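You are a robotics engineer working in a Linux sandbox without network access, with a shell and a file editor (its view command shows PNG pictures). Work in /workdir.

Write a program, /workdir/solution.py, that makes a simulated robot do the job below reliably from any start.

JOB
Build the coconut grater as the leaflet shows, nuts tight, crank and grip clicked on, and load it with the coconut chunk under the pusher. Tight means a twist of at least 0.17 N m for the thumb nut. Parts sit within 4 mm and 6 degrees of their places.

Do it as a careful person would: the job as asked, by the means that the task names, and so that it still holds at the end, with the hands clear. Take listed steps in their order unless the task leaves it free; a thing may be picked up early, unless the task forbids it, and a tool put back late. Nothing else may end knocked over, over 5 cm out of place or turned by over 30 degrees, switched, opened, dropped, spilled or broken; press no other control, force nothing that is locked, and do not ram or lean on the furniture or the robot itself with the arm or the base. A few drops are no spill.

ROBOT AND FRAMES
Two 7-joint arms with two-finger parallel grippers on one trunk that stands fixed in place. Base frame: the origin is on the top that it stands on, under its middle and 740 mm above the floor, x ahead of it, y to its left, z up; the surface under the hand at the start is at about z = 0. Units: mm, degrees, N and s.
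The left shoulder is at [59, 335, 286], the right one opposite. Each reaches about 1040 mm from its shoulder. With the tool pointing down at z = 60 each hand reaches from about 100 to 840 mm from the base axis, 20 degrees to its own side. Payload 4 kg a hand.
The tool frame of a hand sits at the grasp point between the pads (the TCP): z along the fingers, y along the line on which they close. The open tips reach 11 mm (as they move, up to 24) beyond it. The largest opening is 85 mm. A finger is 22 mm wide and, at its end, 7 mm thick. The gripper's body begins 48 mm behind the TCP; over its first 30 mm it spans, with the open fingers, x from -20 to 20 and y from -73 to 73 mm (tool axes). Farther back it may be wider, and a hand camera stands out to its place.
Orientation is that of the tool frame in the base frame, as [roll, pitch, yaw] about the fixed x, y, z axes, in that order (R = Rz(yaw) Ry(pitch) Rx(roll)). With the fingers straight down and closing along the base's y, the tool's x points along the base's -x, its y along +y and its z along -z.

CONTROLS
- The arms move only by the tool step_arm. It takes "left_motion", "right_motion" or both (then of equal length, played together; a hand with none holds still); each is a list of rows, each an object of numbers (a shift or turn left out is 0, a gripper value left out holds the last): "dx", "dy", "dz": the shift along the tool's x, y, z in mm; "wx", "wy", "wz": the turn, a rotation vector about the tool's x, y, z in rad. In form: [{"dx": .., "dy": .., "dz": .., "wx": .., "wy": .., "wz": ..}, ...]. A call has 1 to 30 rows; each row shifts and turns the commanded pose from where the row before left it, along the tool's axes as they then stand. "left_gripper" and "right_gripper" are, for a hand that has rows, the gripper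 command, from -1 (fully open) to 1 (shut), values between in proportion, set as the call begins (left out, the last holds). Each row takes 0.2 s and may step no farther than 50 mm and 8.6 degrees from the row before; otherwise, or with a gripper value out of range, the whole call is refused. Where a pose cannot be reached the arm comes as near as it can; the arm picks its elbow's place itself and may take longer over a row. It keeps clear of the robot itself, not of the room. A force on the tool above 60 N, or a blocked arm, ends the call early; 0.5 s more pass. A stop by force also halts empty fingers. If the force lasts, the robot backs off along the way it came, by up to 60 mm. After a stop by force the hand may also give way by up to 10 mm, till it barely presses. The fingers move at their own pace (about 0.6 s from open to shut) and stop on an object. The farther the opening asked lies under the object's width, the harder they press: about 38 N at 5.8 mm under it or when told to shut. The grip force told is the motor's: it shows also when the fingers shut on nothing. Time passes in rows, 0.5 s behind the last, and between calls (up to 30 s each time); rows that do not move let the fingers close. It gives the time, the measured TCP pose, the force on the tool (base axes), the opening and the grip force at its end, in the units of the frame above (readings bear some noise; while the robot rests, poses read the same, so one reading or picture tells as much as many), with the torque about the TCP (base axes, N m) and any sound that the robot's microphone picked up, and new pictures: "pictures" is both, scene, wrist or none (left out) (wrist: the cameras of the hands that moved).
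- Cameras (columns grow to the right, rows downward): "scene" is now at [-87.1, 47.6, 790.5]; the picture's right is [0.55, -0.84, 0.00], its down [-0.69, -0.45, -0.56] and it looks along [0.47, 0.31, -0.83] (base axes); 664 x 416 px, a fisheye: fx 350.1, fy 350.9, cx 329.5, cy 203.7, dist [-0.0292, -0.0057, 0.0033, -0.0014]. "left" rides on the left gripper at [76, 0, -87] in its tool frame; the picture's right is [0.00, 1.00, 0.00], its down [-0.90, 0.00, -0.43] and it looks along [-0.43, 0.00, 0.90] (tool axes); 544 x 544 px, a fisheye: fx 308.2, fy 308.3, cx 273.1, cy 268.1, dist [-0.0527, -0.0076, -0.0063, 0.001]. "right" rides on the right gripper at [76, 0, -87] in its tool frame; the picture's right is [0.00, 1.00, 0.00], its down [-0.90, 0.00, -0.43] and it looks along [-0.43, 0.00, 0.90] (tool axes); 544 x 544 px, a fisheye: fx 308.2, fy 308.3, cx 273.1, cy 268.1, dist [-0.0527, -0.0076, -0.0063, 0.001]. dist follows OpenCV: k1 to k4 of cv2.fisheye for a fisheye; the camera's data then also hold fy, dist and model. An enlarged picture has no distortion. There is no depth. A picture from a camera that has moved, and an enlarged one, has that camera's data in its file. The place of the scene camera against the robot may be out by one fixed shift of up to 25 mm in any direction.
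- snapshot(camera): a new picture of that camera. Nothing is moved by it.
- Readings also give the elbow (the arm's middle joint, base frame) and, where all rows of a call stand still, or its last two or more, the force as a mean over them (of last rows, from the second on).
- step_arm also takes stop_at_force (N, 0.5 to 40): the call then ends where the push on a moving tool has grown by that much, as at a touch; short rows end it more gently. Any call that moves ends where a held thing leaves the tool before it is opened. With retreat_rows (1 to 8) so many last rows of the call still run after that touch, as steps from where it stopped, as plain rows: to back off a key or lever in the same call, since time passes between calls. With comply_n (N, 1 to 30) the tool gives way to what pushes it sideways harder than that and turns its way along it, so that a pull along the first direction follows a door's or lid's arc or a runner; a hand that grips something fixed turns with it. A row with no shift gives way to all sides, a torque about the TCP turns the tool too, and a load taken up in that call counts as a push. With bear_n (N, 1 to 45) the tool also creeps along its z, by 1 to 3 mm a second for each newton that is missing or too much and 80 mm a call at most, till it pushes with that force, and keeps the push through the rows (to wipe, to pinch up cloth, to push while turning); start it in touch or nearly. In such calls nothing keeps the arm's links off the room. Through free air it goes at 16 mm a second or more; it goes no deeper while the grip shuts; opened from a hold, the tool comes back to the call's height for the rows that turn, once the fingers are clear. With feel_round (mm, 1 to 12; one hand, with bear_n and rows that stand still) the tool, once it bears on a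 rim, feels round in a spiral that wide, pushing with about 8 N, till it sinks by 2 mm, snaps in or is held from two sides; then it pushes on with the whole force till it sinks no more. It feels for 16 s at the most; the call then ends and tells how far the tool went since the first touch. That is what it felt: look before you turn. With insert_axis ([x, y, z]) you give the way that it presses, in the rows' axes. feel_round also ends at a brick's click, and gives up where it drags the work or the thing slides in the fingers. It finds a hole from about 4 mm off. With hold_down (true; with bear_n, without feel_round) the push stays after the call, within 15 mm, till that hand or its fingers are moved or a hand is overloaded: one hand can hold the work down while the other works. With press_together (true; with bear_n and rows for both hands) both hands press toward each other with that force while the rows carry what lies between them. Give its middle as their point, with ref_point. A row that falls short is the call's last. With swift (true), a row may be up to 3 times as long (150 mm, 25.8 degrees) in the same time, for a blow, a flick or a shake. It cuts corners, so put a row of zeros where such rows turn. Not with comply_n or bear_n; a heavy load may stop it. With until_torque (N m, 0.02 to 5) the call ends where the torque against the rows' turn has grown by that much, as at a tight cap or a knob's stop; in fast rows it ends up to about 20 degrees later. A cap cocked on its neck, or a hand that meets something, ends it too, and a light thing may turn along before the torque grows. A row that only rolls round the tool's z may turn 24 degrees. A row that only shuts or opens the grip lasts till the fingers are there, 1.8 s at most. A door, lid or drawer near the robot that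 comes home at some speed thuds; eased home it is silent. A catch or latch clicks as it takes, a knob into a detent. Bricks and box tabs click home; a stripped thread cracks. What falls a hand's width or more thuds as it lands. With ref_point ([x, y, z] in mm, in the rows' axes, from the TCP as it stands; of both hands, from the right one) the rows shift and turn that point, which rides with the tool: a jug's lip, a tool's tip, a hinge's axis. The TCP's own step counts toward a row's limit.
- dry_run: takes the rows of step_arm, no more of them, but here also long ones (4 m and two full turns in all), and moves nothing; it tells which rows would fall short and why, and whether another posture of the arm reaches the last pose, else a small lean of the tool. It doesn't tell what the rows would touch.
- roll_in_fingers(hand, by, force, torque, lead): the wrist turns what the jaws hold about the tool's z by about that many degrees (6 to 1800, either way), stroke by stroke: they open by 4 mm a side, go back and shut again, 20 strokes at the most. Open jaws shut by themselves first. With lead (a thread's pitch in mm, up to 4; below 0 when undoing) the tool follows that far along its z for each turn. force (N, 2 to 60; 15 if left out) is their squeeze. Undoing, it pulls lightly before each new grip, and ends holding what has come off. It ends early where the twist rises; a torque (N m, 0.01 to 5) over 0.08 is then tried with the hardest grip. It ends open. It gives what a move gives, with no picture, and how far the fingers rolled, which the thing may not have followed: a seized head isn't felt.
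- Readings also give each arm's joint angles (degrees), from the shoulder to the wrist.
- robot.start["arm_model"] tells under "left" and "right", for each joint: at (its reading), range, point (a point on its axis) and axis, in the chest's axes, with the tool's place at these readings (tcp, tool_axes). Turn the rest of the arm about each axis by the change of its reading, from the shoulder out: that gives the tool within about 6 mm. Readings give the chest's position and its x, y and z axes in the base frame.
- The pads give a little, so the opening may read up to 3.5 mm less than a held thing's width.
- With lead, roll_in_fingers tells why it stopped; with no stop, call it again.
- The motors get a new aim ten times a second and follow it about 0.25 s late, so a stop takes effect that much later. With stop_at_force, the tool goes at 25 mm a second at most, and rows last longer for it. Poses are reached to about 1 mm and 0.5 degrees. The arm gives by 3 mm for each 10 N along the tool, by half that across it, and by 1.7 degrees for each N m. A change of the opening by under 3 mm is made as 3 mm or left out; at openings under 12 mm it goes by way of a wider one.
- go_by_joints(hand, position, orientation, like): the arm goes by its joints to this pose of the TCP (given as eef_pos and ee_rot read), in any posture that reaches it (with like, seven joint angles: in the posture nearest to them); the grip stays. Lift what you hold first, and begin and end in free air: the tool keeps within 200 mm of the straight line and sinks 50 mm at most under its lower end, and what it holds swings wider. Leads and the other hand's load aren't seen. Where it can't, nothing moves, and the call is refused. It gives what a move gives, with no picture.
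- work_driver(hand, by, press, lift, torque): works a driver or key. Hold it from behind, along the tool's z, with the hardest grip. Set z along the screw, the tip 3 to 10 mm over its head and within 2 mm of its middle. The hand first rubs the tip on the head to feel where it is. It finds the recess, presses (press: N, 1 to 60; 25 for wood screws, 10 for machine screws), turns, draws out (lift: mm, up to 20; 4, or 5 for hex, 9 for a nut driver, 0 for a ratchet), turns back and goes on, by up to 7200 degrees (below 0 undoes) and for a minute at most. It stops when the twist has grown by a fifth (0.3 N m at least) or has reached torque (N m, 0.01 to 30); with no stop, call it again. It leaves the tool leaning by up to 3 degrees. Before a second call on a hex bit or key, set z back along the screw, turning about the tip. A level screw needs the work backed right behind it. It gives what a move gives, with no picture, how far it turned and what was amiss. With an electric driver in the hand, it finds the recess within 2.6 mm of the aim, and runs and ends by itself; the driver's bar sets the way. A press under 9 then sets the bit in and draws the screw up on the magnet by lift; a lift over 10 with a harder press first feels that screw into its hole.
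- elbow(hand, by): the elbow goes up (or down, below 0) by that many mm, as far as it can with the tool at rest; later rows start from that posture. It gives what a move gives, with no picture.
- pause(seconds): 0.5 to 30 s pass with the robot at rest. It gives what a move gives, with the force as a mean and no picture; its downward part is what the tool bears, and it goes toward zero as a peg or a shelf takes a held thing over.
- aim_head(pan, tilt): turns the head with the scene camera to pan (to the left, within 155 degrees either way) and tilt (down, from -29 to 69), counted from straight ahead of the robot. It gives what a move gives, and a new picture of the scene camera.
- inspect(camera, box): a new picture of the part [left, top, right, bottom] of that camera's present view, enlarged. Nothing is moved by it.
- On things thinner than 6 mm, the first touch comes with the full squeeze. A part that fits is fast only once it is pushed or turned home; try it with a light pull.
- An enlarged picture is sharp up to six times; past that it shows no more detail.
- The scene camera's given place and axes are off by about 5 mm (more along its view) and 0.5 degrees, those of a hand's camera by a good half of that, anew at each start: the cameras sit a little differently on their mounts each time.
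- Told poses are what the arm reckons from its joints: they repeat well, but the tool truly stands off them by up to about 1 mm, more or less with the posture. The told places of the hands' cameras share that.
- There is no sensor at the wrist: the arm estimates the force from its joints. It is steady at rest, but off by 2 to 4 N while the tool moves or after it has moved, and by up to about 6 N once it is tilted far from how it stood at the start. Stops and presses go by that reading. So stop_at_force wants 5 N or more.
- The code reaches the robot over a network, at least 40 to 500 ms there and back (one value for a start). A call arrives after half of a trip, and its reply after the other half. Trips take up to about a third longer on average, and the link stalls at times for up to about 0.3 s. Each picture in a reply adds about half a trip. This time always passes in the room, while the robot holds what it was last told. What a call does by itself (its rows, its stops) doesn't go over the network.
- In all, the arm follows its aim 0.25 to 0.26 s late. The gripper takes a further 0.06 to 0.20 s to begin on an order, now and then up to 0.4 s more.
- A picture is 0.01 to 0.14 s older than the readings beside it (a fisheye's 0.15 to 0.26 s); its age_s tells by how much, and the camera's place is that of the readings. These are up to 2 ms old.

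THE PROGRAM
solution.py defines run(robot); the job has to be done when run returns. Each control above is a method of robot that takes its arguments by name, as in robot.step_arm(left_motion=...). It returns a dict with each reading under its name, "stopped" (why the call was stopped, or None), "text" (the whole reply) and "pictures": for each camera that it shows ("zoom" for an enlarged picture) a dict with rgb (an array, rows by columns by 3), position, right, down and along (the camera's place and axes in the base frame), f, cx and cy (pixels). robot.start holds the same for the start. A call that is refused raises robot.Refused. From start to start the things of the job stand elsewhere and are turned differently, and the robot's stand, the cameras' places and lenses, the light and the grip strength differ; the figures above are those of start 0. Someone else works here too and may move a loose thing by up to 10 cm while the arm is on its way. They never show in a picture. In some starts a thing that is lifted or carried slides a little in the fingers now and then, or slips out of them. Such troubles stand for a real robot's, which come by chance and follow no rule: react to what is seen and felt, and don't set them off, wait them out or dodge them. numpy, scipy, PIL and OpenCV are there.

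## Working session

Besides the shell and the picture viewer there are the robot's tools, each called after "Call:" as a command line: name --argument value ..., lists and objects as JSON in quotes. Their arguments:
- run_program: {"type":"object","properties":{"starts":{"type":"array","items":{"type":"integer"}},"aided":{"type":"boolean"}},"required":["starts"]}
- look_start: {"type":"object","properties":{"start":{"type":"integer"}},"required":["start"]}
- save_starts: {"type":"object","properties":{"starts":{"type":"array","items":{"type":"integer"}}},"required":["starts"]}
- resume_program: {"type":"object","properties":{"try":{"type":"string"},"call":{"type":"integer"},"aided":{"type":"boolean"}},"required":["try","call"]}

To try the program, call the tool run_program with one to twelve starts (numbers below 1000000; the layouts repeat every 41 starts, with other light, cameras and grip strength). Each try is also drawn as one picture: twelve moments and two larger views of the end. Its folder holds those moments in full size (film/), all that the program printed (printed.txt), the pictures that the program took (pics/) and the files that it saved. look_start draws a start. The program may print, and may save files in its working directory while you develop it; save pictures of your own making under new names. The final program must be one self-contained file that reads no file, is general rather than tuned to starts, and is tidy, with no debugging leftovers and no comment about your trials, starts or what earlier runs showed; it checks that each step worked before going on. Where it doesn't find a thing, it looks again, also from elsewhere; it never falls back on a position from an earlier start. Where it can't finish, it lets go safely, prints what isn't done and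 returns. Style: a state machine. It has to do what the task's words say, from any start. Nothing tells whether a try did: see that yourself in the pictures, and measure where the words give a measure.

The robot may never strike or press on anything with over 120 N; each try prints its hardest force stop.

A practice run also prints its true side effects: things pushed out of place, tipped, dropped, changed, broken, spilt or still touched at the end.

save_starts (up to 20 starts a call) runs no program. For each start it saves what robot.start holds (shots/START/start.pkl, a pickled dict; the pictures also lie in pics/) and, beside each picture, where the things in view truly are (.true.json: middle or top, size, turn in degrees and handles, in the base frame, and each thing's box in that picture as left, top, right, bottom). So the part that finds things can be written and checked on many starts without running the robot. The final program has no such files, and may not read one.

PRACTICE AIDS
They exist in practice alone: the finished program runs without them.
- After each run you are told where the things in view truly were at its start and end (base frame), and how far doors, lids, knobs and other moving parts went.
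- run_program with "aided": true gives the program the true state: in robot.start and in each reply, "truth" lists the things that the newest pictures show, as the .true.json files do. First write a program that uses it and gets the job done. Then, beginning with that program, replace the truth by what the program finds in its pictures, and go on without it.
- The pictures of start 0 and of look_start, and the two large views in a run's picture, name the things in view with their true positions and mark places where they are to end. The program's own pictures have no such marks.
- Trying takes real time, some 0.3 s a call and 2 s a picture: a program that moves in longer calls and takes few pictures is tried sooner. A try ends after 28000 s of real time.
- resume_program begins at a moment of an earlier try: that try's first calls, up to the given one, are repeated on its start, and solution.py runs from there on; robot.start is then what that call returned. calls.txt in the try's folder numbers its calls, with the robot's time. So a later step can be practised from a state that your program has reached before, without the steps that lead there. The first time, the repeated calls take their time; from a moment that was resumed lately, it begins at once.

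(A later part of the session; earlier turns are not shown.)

View /workdir/runs/004_start0/pics/004_left.png

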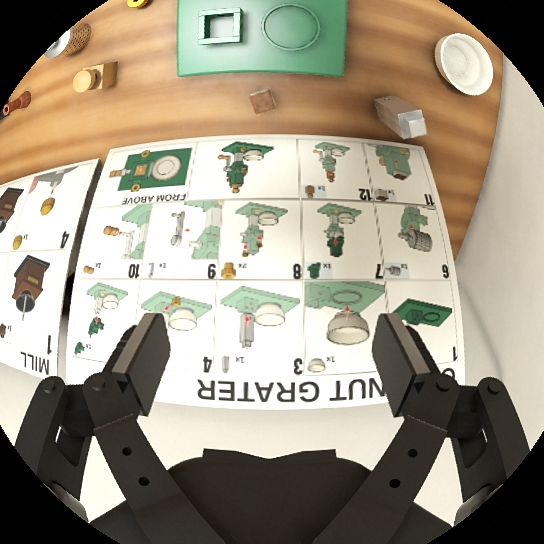

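View /workdir/pics/leaf0.png

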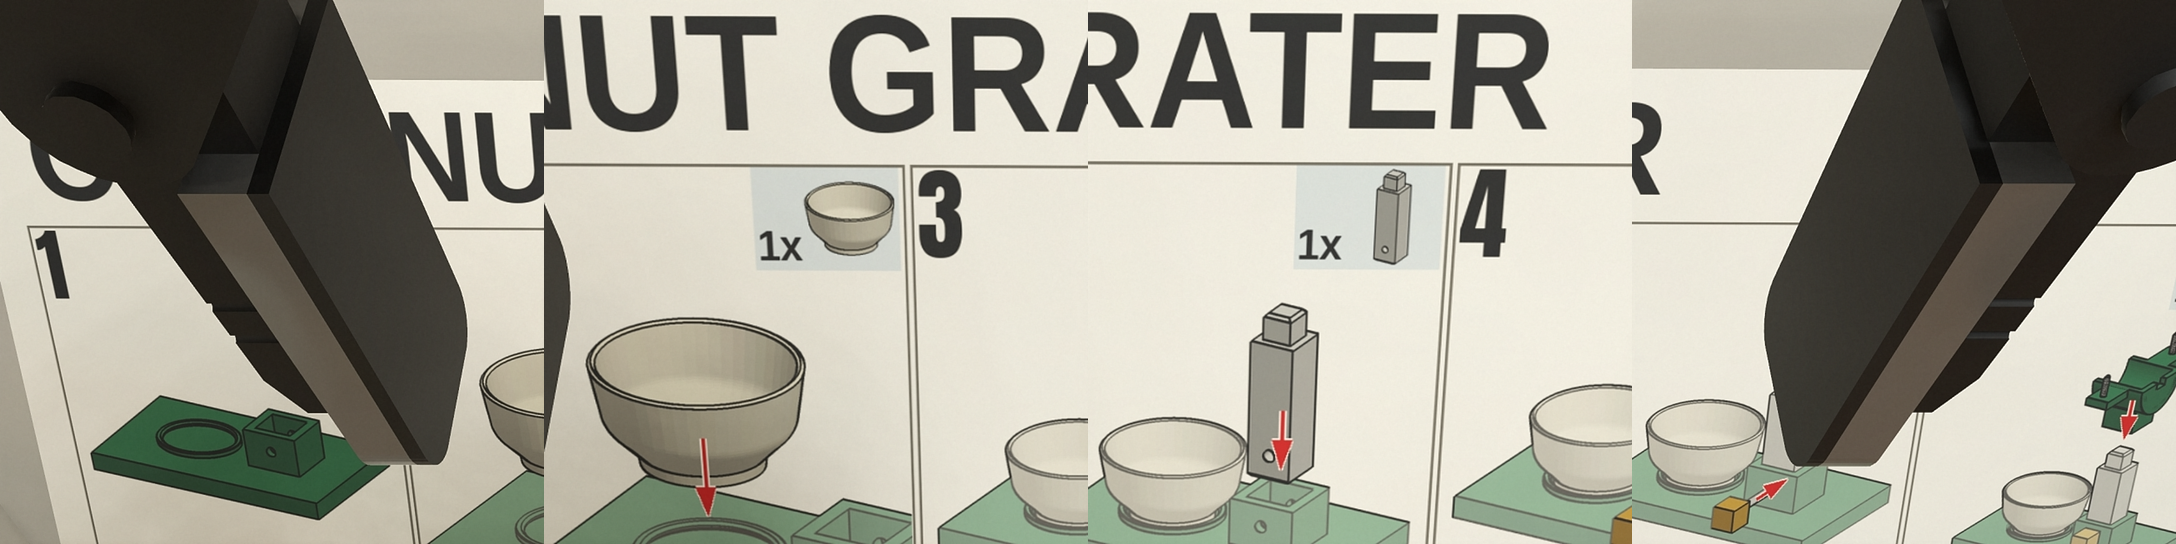

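View /workdir/pics/leaf1.png

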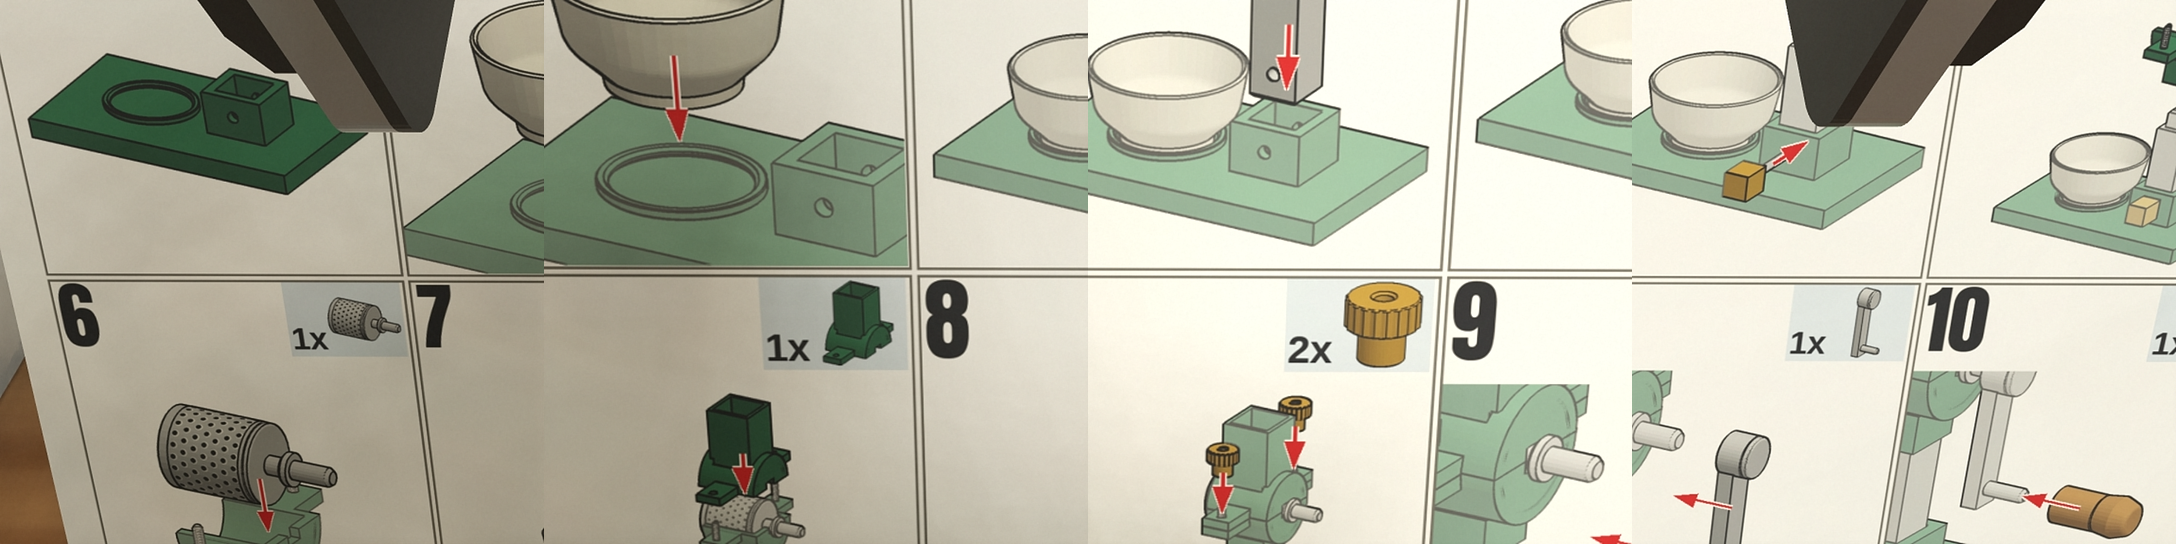

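View /workdir/pics/leaf2.png

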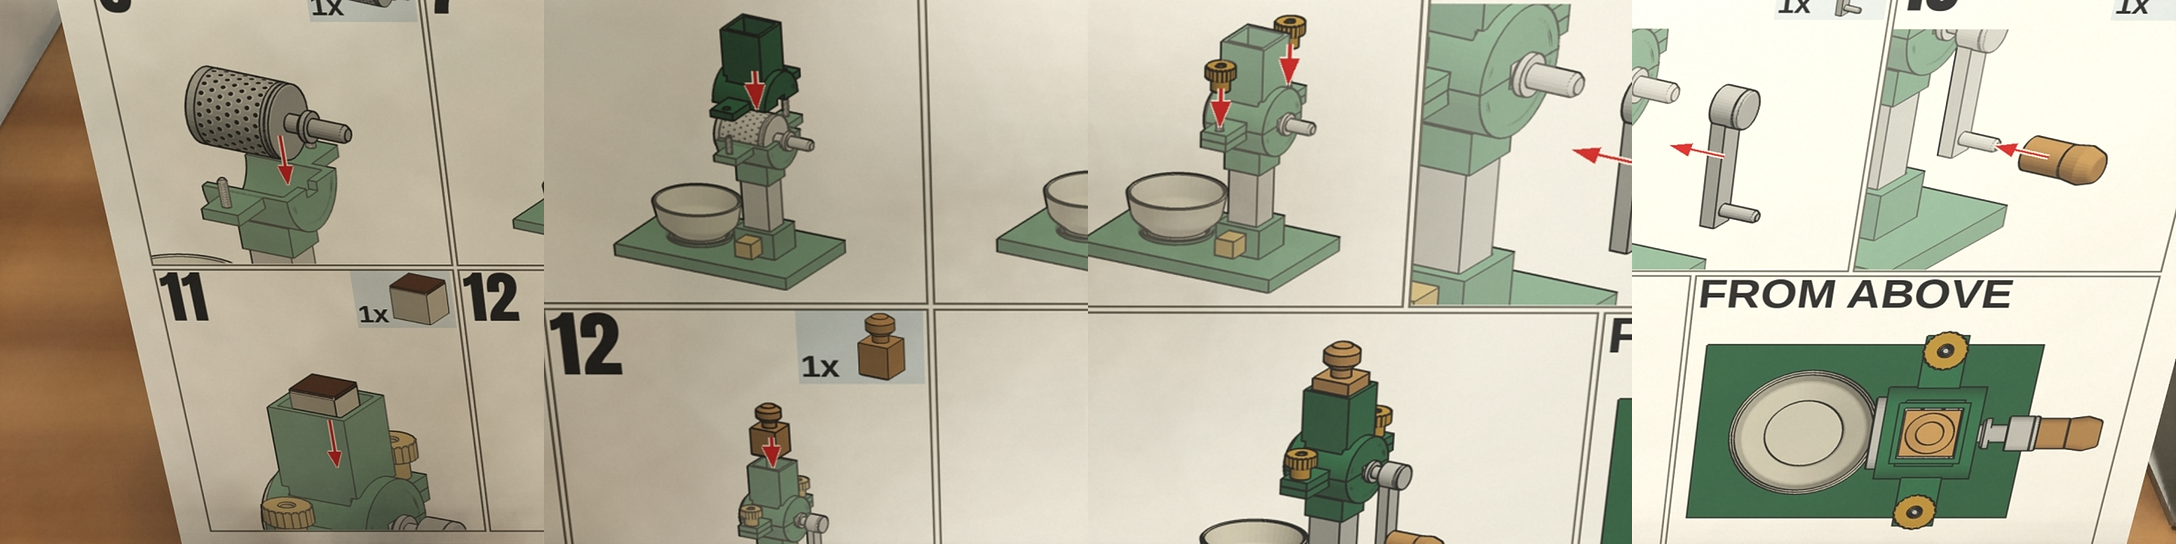

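```bash
cd /workdir; python3 -c "
from PIL import Image
import json
M=Image.new('RGB',(664*3,416*4))
for s in range(12):
    M.paste(Image.open(f'shots/{s}/pics/000_scene.png'),(664*(s%3),416*(s//3)))
M.save('pics/starts.png')
import collections
T=collections.defaultdict(list)
for s in range(12):
    seen={}
    for c in ('scene','left','right'):
        for t in json.load(open(f'shots/{s}/pics/000_{c}.true.json'))['things']:
            seen[(t['name'],tuple(t['centre']))]=t
    for t in seen.values(): T[t['name']].append((s,t['centre'],t['size'],t['yaw'],t['tilt'],t['foot_top_z']))
for k,v in T.items():
    print(k)
    for x in v: print('   ',x)
import pickle
for s in range(12):
    d=pickle.load(open(f'shots/{s}/start.pkl','rb'))
    print(s,d['left_eef_pos'],d['left_ee_rot'],d['right_eef_pos'],d['right_ee_rot'],d['head pan, tilt'],d['chest position'])
"
```

```text
green grater base
    (0, [435.0, 199.0, 23.0], [190.0, 120.0, 46.0], -91.0, 0, [0.0, 46.0])
    (1, [414.0, 63.0, 23.0], [190.0, 120.0, 46.0], -166.0, 0, [0.0, 46.0])
    (2, [335.0, 115.0, 23.0], [190.0, 120.0, 46.0], -92.0, 0, [0.0, 46.0])
    (3, [420.0, 145.0, 23.0], [190.0, 120.0, 46.0], -90.0, 0, [0.0, 46.0])
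    (4, [380.0, 103.0, 23.0], [190.0, 120.0, 46.0], -99.0, 0, [0.0, 46.0])
    (5, [420.0, 195.0, 23.0], [190.0, 120.0, 46.0], -90.0, 0, [0.0, 46.0])
    (6, [482.0, 176.0, 23.0], [190.0, 120.0, 46.0], -87.0, 0, [0.0, 46.0])
    (7, [424.0, 295.0, 23.0], [190.0, 120.0, 46.0], -92.0, 0, [0.0, 46.0])
    (8, [420.0, 145.0, 23.0], [190.0, 120.0, 46.0], -90.0, 0, [0.0, 46.0])
    (9, [417.0, 136.0, 23.0], [190.0, 120.0, 46.0], -11.0, 0, [0.0, 46.0])
    (10, [426.0, 280.0, 23.0], [190.0, 120.0, 46.0], -79.0, 0, [0.0, 46.0])
    (11, [370.0, 295.0, 23.0], [190.0, 120.0, 46.0], -90.0, 0, [0.0, 46.0])
white catch bowl
    (0, [437.0, 444.0, 21.0], [86.0, 86.0, 43.0], -155.0, 0, [0.0, 43.0])
    (1, [353.0, 243.0, 21.0], [86.0, 86.0, 43.0], -175.0, 0, [0.0, 43.0])
    (2, [425.0, 329.0, 21.0], [86.0, 86.0, 43.0], 30.0, 0, [0.0, 43.0])
    (3, [493.0, 361.0, 21.0], [86.0, 86.0, 43.0], -124.0, 0, [0.0, 43.0])
    (4, [443.0, 368.0, 21.0], [86.0, 86.0, 43.0], -52.0, 0, [0.0, 43.0])
    (5, [487.0, 361.0, 21.0], [86.0, 86.0, 43.0], 21.0, 0, [0.0, 43.0])
    (6, [434.0, 438.0, 21.0], [86.0, 86.0, 43.0], -84.0, 0, [0.0, 43.0])
    (7, [347.0, 577.0, 21.0], [86.0, 86.0, 43.0], -54.0, 0, [0.0, 43.0])
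    (8, [469.0, 405.0, 21.0], [86.0, 86.0, 43.0], -120.0, 0, [0.0, 43.0])
    (9, [446.0, 320.0, 21.0], [86.0, 86.0, 43.0], -109.0, 0, [0.0, 43.0])
    (10, [485.0, 497.0, 21.0], [86.0, 86.0, 43.0], -174.0, 0, [0.0, 43.0])
    (11, [428.0, 513.0, 21.0], [86.0, 86.0, 43.0], 169.0, 0, [0.0, 43.0])
square post
    (0, [529.0, 353.0, 51.0], [28.0, 28.0, 101.0], 112.0, 0, [0.0, 101.0])
    (1, [300.0, 346.0, 51.0], [28.0, 28.0, 101.0], 13.0, 0, [0.0, 101.0])
    (2, [245.0, -22.0, 51.0], [28.0, 28.0, 101.0], -34.0, 0, [0.0, 101.0])
    (3, [298.0, 88.0, 51.0], [28.0, 28.0, 101.0], -118.0, 0, [0.0, 101.0])
    (4, [492.0, 186.0, 51.0], [28.0, 28.0, 101.0], 59.0, 0, [0.0, 101.0])
    (5, [405.0, 502.0, 51.0], [28.0, 28.0, 101.0], -56.0, 0, [0.0, 101.0])
    (6, [322.0, 195.0, 51.0], [28.0, 28.0, 101.0], 164.0, 0, [0.0, 101.0])
    (7, [263.0, 319.0, 51.0], [28.0, 28.0, 101.0], -142.0, 0, [0.0, 101.0])
    (8, [462.0, -20.0, 51.0], [28.0, 28.0, 101.0], -162.0, 0, [0.0, 101.0])
    (9, [245.0, 276.0, 51.0], [28.0, 28.0, 101.0], -48.0, 0, [0.0, 101.0])
    (10, [465.0, 94.0, 51.0], [28.0, 28.0, 101.0], -87.0, 0, [0.0, 101.0])
    (11, [228.0, 320.0, 51.0], [28.0, 28.0, 101.0], -179.0, 0, [0.0, 101.0])
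lock pin
    (0, [160.0, 156.0, 9.0], [18.0, 71.0, 18.0], 180.0, 0, [0.0, 18.0])
    (1, [151.0, -42.0, 9.0], [18.0, 71.0, 18.0], -177.0, 0, [0.0, 18.0])
    (2, [158.0, 7.0, 9.0], [18.0, 71.0, 18.0], 147.0, 0, [0.0, 18.0])
    (3, [106.0, 143.0, 9.0], [18.0, 71.0, 18.0], -3.0, 0, [0.0, 18.0])
    (4, [113.0, 11.0, 9.0], [18.0, 71.0, 18.0], 125.0, 0, [0.0, 18.0])
    (5, [301.0, 124.0, 9.0], [18.0, 71.0, 18.0], -173.0, 0, [0.0, 18.0])
    (6, [240.0, 60.0, 9.0], [18.0, 71.0, 18.0], 45.0, 0, [0.0, 18.0])
    (7, [363.0, 163.0, 9.0], [18.0, 71.0, 18.0], 108.0, 0, [0.0, 18.0])
    (8, [533.0, 126.0, 9.0], [18.0, 71.0, 18.0], 145.0, 0, [0.0, 18.0])
    (9, [217.0, -51.0, 9.0], [18.0, 71.0, 18.0], -180.0, 0, [0.0, 18.0])
    (10, [405.0, 53.0, 9.0], [18.0, 71.0, 18.0], -11.0, 0, [0.0, 18.0])
    (11, [481.0, 369.0, 9.0], [18.0, 71.0, 18.0], 151.0, 0, [0.0, 18.0])
drum cradle
    (0, [295.0, 297.0, 35.0], [56.0, 132.0, 70.0], 20.0, 0, [0.0, 70.0])
    (1, [181.0, 214.0, 35.0], [56.0, 132.0, 70.0], 38.0, 0, [0.0, 70.0])
    (2, [105.0, 190.0, 35.0], [56.0, 132.0, 70.0], 75.0, 0, [0.0, 70.0])
    (3, [311.0, 272.0, 35.0], [56.0, 132.0, 70.0], -175.0, 0, [0.0, 70.0])
    (4, [220.0, 270.0, 35.0], [56.0, 132.0, 70.0], -57.0, 0, [0.0, 70.0])
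    (5, [190.0, 253.0, 35.0], [56.0, 132.0, 70.0], -67.0, 0, [0.0, 70.0])
    (6, [413.0, 336.0, 35.0], [56.0, 132.0, 70.0], -86.0, 0, [0.0, 70.0])
    (7, [510.0, 527.0, 35.0], [56.0, 132.0, 70.0], -155.0, 0, [0.0, 70.0])
    (8, [107.0, 108.0, 35.0], [56.0, 132.0, 70.0], -31.0, 0, [0.0, 70.0])
    (9, [135.0, 206.0, 35.0], [56.0, 132.0, 70.0], 3.0, 0, [0.0, 70.0])
    (10, [380.0, 497.0, 35.0], [56.0, 132.0, 70.0], -12.0, 0, [0.0, 70.0])
    (11, [216.0, 407.0, 35.0], [56.0, 132.0, 70.0], -82.0, 0, [0.0, 70.0])
grater drum
    (0, [388.0, -48.0, 46.0], [50.0, 50.0, 92.0], 17.0, 0, [0.0, 93.0])
    (1, [355.0, -92.0, 46.0], [50.0, 50.0, 92.0], -169.0, 0, [0.0, 93.0])
    (2, [460.0, -39.0, 46.0], [50.0, 50.0, 92.0], -50.0, 0, [0.0, 93.0])
    (3, [534.0, 248.0, 46.0], [50.0, 50.0, 92.0], 112.0, 0, [0.0, 93.0])
    (4, [477.0, -56.0, 46.0], [50.0, 50.0, 92.0], 115.0, 0, [0.0, 93.0])
    (5, [516.0, -3.0, 46.0], [50.0, 50.0, 92.0], 48.0, 0, [0.0, 93.0])
    (6, [533.0, -13.0, 46.0], [50.0, 50.0, 92.0], -34.0, 0, [0.0, 93.0])
    (7, [544.0, 338.0, 46.0], [50.0, 50.0, 92.0], 84.0, 0, [0.0, 93.0])
    (8, [258.0, 169.0, 46.0], [50.0, 50.0, 92.0], 100.0, 0, [0.0, 93.0])
    (9, [437.0, -180.0, 46.0], [50.0, 50.0, 92.0], -152.0, 0, [0.0, 93.0])
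    (10, [137.0, 175.0, 46.0], [50.0, 50.0, 92.0], -163.0, 0, [0.0, 93.0])
    (11, [134.0, 57.0, 46.0], [50.0, 50.0, 92.0], 88.0, 0, [0.0, 93.0])
feed hood
    (0, [261.0, 448.0, 39.0], [56.0, 132.0, 78.0], 123.0, 0, [0.0, 78.0])
    (1, [245.0, 20.0, 39.0], [56.0, 132.0, 78.0], -170.0, 0, [0.0, 78.0])
    (2, [235.0, 392.0, 39.0], [56.0, 132.0, 78.0], 115.0, 0, [0.0, 78.0])
    (3, [189.0, 371.0, 39.0], [56.0, 132.0, 78.0], 55.0, 0, [0.0, 78.0])
    (4, [295.0, 450.0, 39.0], [56.0, 132.0, 78.0], 88.0, 0, [0.0, 78.0])
    (5, [291.0, 453.0, 39.0], [56.0, 132.0, 78.0], 58.0, 0, [0.0, 78.0])
    (6, [192.0, 428.0, 39.0], [56.0, 132.0, 78.0], 64.0, 0, [0.0, 78.0])
    (7, [214.0, 467.0, 39.0], [56.0, 132.0, 78.0], 153.0, 0, [0.0, 78.0])
    (8, [264.0, 398.0, 39.0], [56.0, 132.0, 78.0], -48.0, 0, [0.0, 78.0])
    (9, [260.0, 378.0, 39.0], [56.0, 132.0, 78.0], -131.0, 0, [0.0, 78.0])
    (10, [185.0, 485.0, 39.0], [56.0, 132.0, 78.0], 124.0, 0, [0.0, 78.0])
    (11, [253.0, 537.0, 39.0], [56.0, 132.0, 78.0], 97.0, 0, [0.0, 78.0])
coconut chunk
    (0, [531.0, 202.0, 12.0], [24.0, 24.0, 24.0], -72.0, 0, [0.0, 24.0])
    (1, [250.0, 387.0, 12.0], [24.0, 24.0, 24.0], 4.0, 0, [0.0, 24.0])
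    (2, [489.0, 81.0, 12.0], [24.0, 24.0, 24.0], -65.0, 0, [0.0, 24.0])
    (3, [512.0, 83.0, 12.0], [24.0, 24.0, 24.0], 102.0, 0, [0.0, 24.0])
    (4, [386.0, 262.0, 12.0], [24.0, 24.0, 24.0], -153.0, 0, [0.0, 24.0])
    (5, [202.0, -18.0, 12.0], [24.0, 24.0, 24.0], 89.0, 0, [0.0, 24.0])
    (6, [381.0, 31.0, 12.0], [24.0, 24.0, 24.0], -48.0, 0, [0.0, 24.0])
    (7, [356.0, 463.0, 12.0], [24.0, 24.0, 24.0], -132.0, 0, [0.0, 24.0])
    (8, [248.0, -90.0, 12.0], [24.0, 24.0, 24.0], -131.0, 0, [0.0, 24.0])
    (9, [264.0, 23.0, 12.0], [24.0, 24.0, 24.0], 111.0, 0, [0.0, 24.0])
    (10, [367.0, 142.0, 12.0], [24.0, 24.0, 24.0], -164.0, 0, [0.0, 24.0])
    (11, [161.0, 235.0, 12.0], [24.0, 24.0, 24.0], 76.0, 0, [0.0, 24.0])
wooden pusher
    (0, [465.0, 2.0, 35.0], [32.0, 32.0, 69.0], 171.0, 0, [0.0, 69.0])
    (1, [123.0, -185.0, 35.0], [32.0, 32.0, 69.0], -170.0, 0, [0.0, 69.0])
    (2, [375.0, -30.0, 35.0], [32.0, 32.0, 69.0], 86.0, 0, [0.0, 69.0])
    (3, [107.0, 62.0, 35.0], [32.0, 32.0, 69.0], 68.0, 0, [0.0, 69.0])
    (4, [198.0, 46.0, 35.0], [32.0, 32.0, 69.0], 12.0, 0, [0.0, 69.0])
    (5, [307.0, -49.0, 35.0], [32.0, 32.0, 69.0], -53.0, 0, [0.0, 69.0])
    (6, [315.0, 85.0, 35.0], [32.0, 32.0, 69.0], 164.0, 0, [0.0, 69.0])
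    (7, [493.0, 125.0, 35.0], [32.0, 32.0, 69.0], 88.0, 0, [0.0, 69.0])
    (8, [342.0, -12.0, 35.0], [32.0, 32.0, 69.0], -44.0, 0, [0.0, 69.0])
    (9, [413.0, -105.0, 35.0], [32.0, 32.0, 69.0], -9.0, 0, [0.0, 69.0])
    (10, [239.0, 57.0, 35.0], [32.0, 32.0, 69.0], 124.0, 0, [0.0, 69.0])
    (11, [242.0, 90.0, 35.0], [32.0, 32.0, 69.0], 59.0, 0, [0.0, 69.0])
thumb nut
    (0, [304.0, -87.0, 12.0], [25.0, 24.0, 24.0], -47.0, 0, [0.0, 24.0])
    (0, [367.0, 57.0, 12.0], [25.0, 24.0, 24.0], -145.0, 0, [0.0, 24.0])
    (1, [200.0, -121.0, 12.0], [25.0, 24.0, 24.0], -80.0, 0, [0.0, 24.0])
    (1, [471.0, -165.0, 12.0], [25.0, 24.0, 24.0], -122.0, 0, [0.0, 24.0])
    (2, [213.0, 115.0, 12.0], [25.0, 24.0, 24.0], -19.0, 0, [0.0, 24.0])
    (2, [224.0, 185.0, 12.0], [25.0, 24.0, 24.0], 85.0, 0, [0.0, 24.0])
    (3, [292.0, 33.0, 12.0], [25.0, 24.0, 24.0], 71.0, 0, [0.0, 24.0])
    (3, [393.0, -141.0, 12.0], [25.0, 24.0, 24.0], 166.0, 0, [0.0, 24.0])
    (4, [173.0, 109.0, 12.0], [25.0, 24.0, 24.0], -69.0, 0, [0.0, 24.0])
    (4, [272.0, -161.0, 12.0], [25.0, 24.0, 24.0], -31.0, 0, [0.0, 24.0])
    (5, [140.0, 14.0, 12.0], [25.0, 24.0, 24.0], 165.0, 0, [0.0, 24.0])
    (5, [394.0, 36.0, 12.0], [25.0, 24.0, 24.0], -42.0, 0, [0.0, 24.0])
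    (6, [179.0, 188.0, 12.0], [25.0, 24.0, 24.0], 164.0, 0, [0.0, 24.0])
    (6, [237.0, -80.0, 12.0], [25.0, 24.0, 24.0], 52.0, 0, [0.0, 24.0])
    (7, [385.0, -19.0, 12.0], [25.0, 24.0, 24.0], 71.0, 0, [0.0, 24.0])
    (7, [267.0, 185.0, 12.0], [25.0, 24.0, 24.0], 80.0, 0, [0.0, 24.0])
    (8, [129.0, -20.0, 12.0], [25.0, 24.0, 24.0], -110.0, 0, [0.0, 24.0])
    (8, [304.0, 260.0, 12.0], [25.0, 24.0, 24.0], -108.0, 0, [0.0, 24.0])
    (9, [334.0, -72.0, 12.0], [25.0, 24.0, 24.0], 131.0, 0, [0.0, 24.0])
    (9, [380.0, 15.0, 12.0], [25.0, 24.0, 24.0], 21.0, 0, [0.0, 24.0])
    (10, [278.0, 130.0, 12.0], [25.0, 24.0, 24.0], -86.0, 0, [0.0, 24.0])
    (10, [473.0, 38.0, 12.0], [25.0, 24.0, 24.0], -58.0, 0, [0.0, 24.0])
    (11, [483.0, 297.0, 12.0], [25.0, 24.0, 24.0], 128.0, 0, [0.0, 24.0])
    (11, [214.0, 24.0, 12.0], [25.0, 24.0, 24.0], 3.0, 0, [0.0, 24.0])
grater crank
    (0, [289.0, 26.0, 11.0], [90.0, 24.0, 32.0], 54.0, 88, [-4.0, 25.0])
    (1, [384.0, -192.0, 11.0], [90.0, 24.0, 32.0], -64.0, 88, [-4.0, 25.0])
    (2, [375.0, -136.0, 11.0], [90.0, 24.0, 32.0], -114.0, 88, [-4.0, 25.0])
    (3, [516.0, -9.0, 11.0], [90.0, 24.0, 32.0], 177.0, 88, [-4.0, 25.0])
    (4, [362.0, -114.0, 11.0], [90.0, 24.0, 32.0], 123.0, 88, [-4.0, 25.0])
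    (5, [279.0, 26.0, 11.0], [90.0, 24.0, 32.0], -156.0, 88, [-4.0, 25.0])
    (6, [456.0, -69.0, 11.0], [90.0, 24.0, 32.0], -99.0, 88, [-4.0, 25.0])
    (7, [396.0, 81.0, 11.0], [90.0, 24.0, 32.0], 9.0, 88, [-4.0, 25.0])
    (8, [448.0, -96.0, 11.0], [90.0, 24.0, 32.0], -21.0, 88, [-4.0, 25.0])
    (9, [260.0, 173.0, 11.0], [90.0, 24.0, 32.0], -103.0, 88, [-4.0, 25.0])
    (10, [240.0, 241.0, 11.0], [90.0, 24.0, 32.0], -45.0, 88, [-4.0, 25.0])
    (11, [442.0, 92.0, 11.0], [90.0, 24.0, 32.0], 176.0, 88, [-4.0, 25.0])
crank grip
    (0, [188.0, -9.0, 11.0], [24.0, 24.0, 45.0], 24.0, 88, [-1.0, 24.0])
    (1, [456.0, 214.0, 11.0], [24.0, 24.0, 45.0], 84.0, 88, [-1.0, 24.0])
    (2, [463.0, 175.0, 11.0], [24.0, 24.0, 45.0], -132.0, 88, [-1.0, 24.0])
    (3, [271.0, 160.0, 11.0], [24.0, 24.0, 45.0], 88.0, 88, [-1.0, 24.0])
    (4, [194.0, -149.0, 11.0], [24.0, 24.0, 45.0], 92.0, 88, [-1.0, 24.0])
    (5, [524.0, 218.0, 11.0], [24.0, 24.0, 45.0], -145.0, 88, [-1.0, 24.0])
    (6, [379.0, -104.0, 11.0], [24.0, 24.0, 45.0], -162.0, 88, [-1.0, 24.0])
    (7, [96.0, 115.0, 11.0], [24.0, 24.0, 45.0], -63.0, 88, [-1.0, 24.0])
    (8, [181.0, -87.0, 11.0], [24.0, 24.0, 45.0], 120.0, 88, [-1.0, 24.0])
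    (9, [283.0, -122.0, 11.0], [24.0, 24.0, 45.0], -166.0, 88, [-1.0, 24.0])
    (10, [323.0, 65.0, 11.0], [24.0, 24.0, 45.0], -130.0, 88, [-1.0, 24.0])
    (11, [492.0, 160.0, 11.0], [24.0, 24.0, 45.0], 149.0, 88, [-1.0, 24.0])
brass top nut
    (0, [380.0, -170.0, 11.0], [27.0, 26.0, 21.0], -90.0, 0, [0.0, 21.0])
    (1, [330.0, -270.0, 11.0], [27.0, 26.0, 21.0], -90.0, 0, [0.0, 21.0])
    (2, [330.0, -270.0, 11.0], [27.0, 26.0, 21.0], -90.0, 0, [0.0, 21.0])
    (3, [380.0, -220.0, 11.0], [27.0, 26.0, 21.0], -90.0, 0, [0.0, 21.0])
    (4, [330.0, -220.0, 11.0], [27.0, 26.0, 21.0], -90.0, 0, [0.0, 21.0])
    (5, [380.0, -170.0, 11.0], [27.0, 26.0, 21.0], -90.0, 0, [0.0, 21.0])
    (6, [380.0, -220.0, 11.0], [27.0, 26.0, 21.0], -90.0, 0, [0.0, 21.0])
    (7, [380.0, -70.0, 11.0], [27.0, 26.0, 21.0], -90.0, 0, [0.0, 21.0])
    (8, [380.0, -220.0, 11.0], [27.0, 26.0, 21.0], -90.0, 0, [0.0, 21.0])
    (9, [330.0, -270.0, 11.0], [27.0, 26.0, 21.0], -90.0, 0, [0.0, 21.0])
    (10, [380.0, -120.0, 11.0], [27.0, 26.0, 21.0], -90.0, 0, [0.0, 21.0])
    (11, [330.0, -70.0, 11.0], [27.0, 26.0, 21.0], -90.0, 0, [0.0, 21.0])
rusty cone
    (0, [450.0, -170.0, 26.0], [32.0, 30.0, 52.0], -90.0, 0, [0.0, 52.0])
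    (1, [400.0, -270.0, 26.0], [32.0, 30.0, 52.0], -90.0, 0, [0.0, 52.0])
    (2, [400.0, -270.0, 26.0], [32.0, 30.0, 52.0], -90.0, 0, [0.0, 52.0])
    (3, [450.0, -220.0, 26.0], [32.0, 30.0, 52.0], -90.0, 0, [0.0, 52.0])
    (4, [400.0, -220.0, 26.0], [32.0, 30.0, 52.0], -90.0, 0, [0.0, 52.0])
    (5, [450.0, -170.0, 26.0], [32.0, 30.0, 52.0], -90.0, 0, [0.0, 52.0])
    (6, [450.0, -220.0, 26.0], [32.0, 30.0, 52.0], -90.0, 0, [0.0, 52.0])
    (7, [450.0, -70.0, 26.0], [32.0, 30.0, 52.0], -90.0, 0, [0.0, 52.0])
    (8, [450.0, -220.0, 26.0], [32.0, 30.0, 52.0], -90.0, 0, [0.0, 52.0])
    (9, [400.0, -270.0, 26.0], [32.0, 30.0, 52.0], -90.0, 0, [0.0, 52.0])
    (10, [450.0, -120.0, 26.0], [32.0, 30.0, 52.0], -90.0, 0, [0.0, 52.0])
    (11, [400.0, -70.0, 26.0], [32.0, 30.0, 52.0], -90.0, 0, [0.0, 52.0])
scrap tin
    (0, [260.0, -205.0, 11.0], [100.0, 100.0, 22.0], -90.0, 0, [0.0, 22.0])
    (5, [260.0, -205.0, 11.0], [100.0, 100.0, 22.0], -90.0, 0, [0.0, 22.0])
    (6, [260.0, -255.0, 11.0], [100.0, 100.0, 22.0], -90.0, 0, [0.0, 22.0])
    (10, [260.0, -155.0, 11.0], [100.0, 100.0, 22.0], -90.0, 0, [0.0, 22.0])
coconut grater leaflet
    (1, [634.0, 130.0, 133.0], [420.0, 193.0, 265.0], -90.0, 0, [0.0, 265.0])
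    (2, [634.0, 130.0, 133.0], [420.0, 193.0, 265.0], -90.0, 0, [0.0, 265.0])
    (3, [684.0, 180.0, 133.0], [420.0, 193.0, 265.0], -90.0, 0, [0.0, 265.0])
    (4, [634.0, 180.0, 133.0], [420.0, 193.0, 265.0], -90.0, 0, [0.0, 265.0])
    (8, [677.0, 160.0, 133.0], [420.0, 193.0, 265.0], -90.0, 0, [0.0, 265.0])
    (9, [634.0, 130.0, 133.0], [420.0, 193.0, 265.0], -90.0, 0, [0.0, 265.0])
pimento mill
    (7, [400.0, -180.0, 81.0], [120.0, 120.0, 161.0], -90.0, 0, [0.0, 161.0])
    (11, [350.0, -180.0, 81.0], [120.0, 120.0, 161.0], -90.0, 0, [0.0, 161.0])
0 [367.4, 458.0, 350.3] [-180.0, -0.1, 180.0] [375.5, 23.7, 243.7] [180.0, 0.0, 179.9] [33.1, 56.0] [-0.0, -0.1, 285.6]
1 [405.5, 216.1, 336.8] [-180.0, 0.1, -180.0] [369.2, -73.3, 324.3] [-180.0, 0.0, 180.0] [37.6, 68.8] [0.2, 0.1, 285.8]
2 [305.2, 344.0, 302.5] [180.0, 0.0, 179.9] [375.1, 29.0, 335.6] [179.9, -0.1, 179.9] [8.8, 67.2] [-0.0, 0.0, 285.7]
3 [356.5, 410.3, 351.3] [-180.0, 0.0, 180.0] [373.9, 45.3, 331.1] [179.9, 0.1, 179.9] [24.1, 46.5] [-0.2, 0.1, 285.6]
4 [348.8, 416.8, 350.9] [180.0, 0.0, 180.0] [375.9, -13.5, 306.4] [180.0, 0.1, -180.0] [41.5, 46.3] [-0.0, -0.0, 285.6]
5 [364.1, 464.8, 350.9] [-180.0, 0.0, 180.0] [373.5, 47.2, 277.2] [179.9, 0.1, -180.0] [13.8, 61.8] [0.1, -0.1, 285.9]
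6 [465.1, 419.8, 349.5] [-180.0, 0.0, 179.9] [376.0, -5.2, 303.7] [180.0, 0.0, 180.0] [25.5, 51.8] [-0.2, -0.1, 285.9]
7 [398.2, 482.9, 294.6] [-180.0, 0.0, 180.0] [374.5, 35.1, 317.3] [179.9, 0.0, 180.0] [35.4, 44.5] [0.0, -0.1, 285.6]
8 [427.4, 335.6, 293.4] [180.0, 0.0, -180.0] [372.7, -49.9, 328.7] [-180.0, 0.1, -180.0] [32.8, 51.0] [-0.0, 0.1, 285.6]
9 [412.8, 353.1, 254.1] [-180.0, 0.0, 180.0] [369.5, -73.0, 333.2] [179.9, 0.0, -180.0] [14.4, 63.7] [0.1, 0.2, 285.9]
10 [430.6, 505.0, 351.0] [180.0, 0.0, 180.0] [372.6, 51.5, 246.0] [-180.0, 0.0, 180.0] [13.2, 49.7] [0.1, 0.2, 285.7]
11 [395.0, 431.0, 321.6] [180.0, 0.0, 180.0] [373.4, 50.7, 263.2] [179.9, 0.1, -179.9] [59.2, 51.2] [-0.0, -0.1, 285.9]
```

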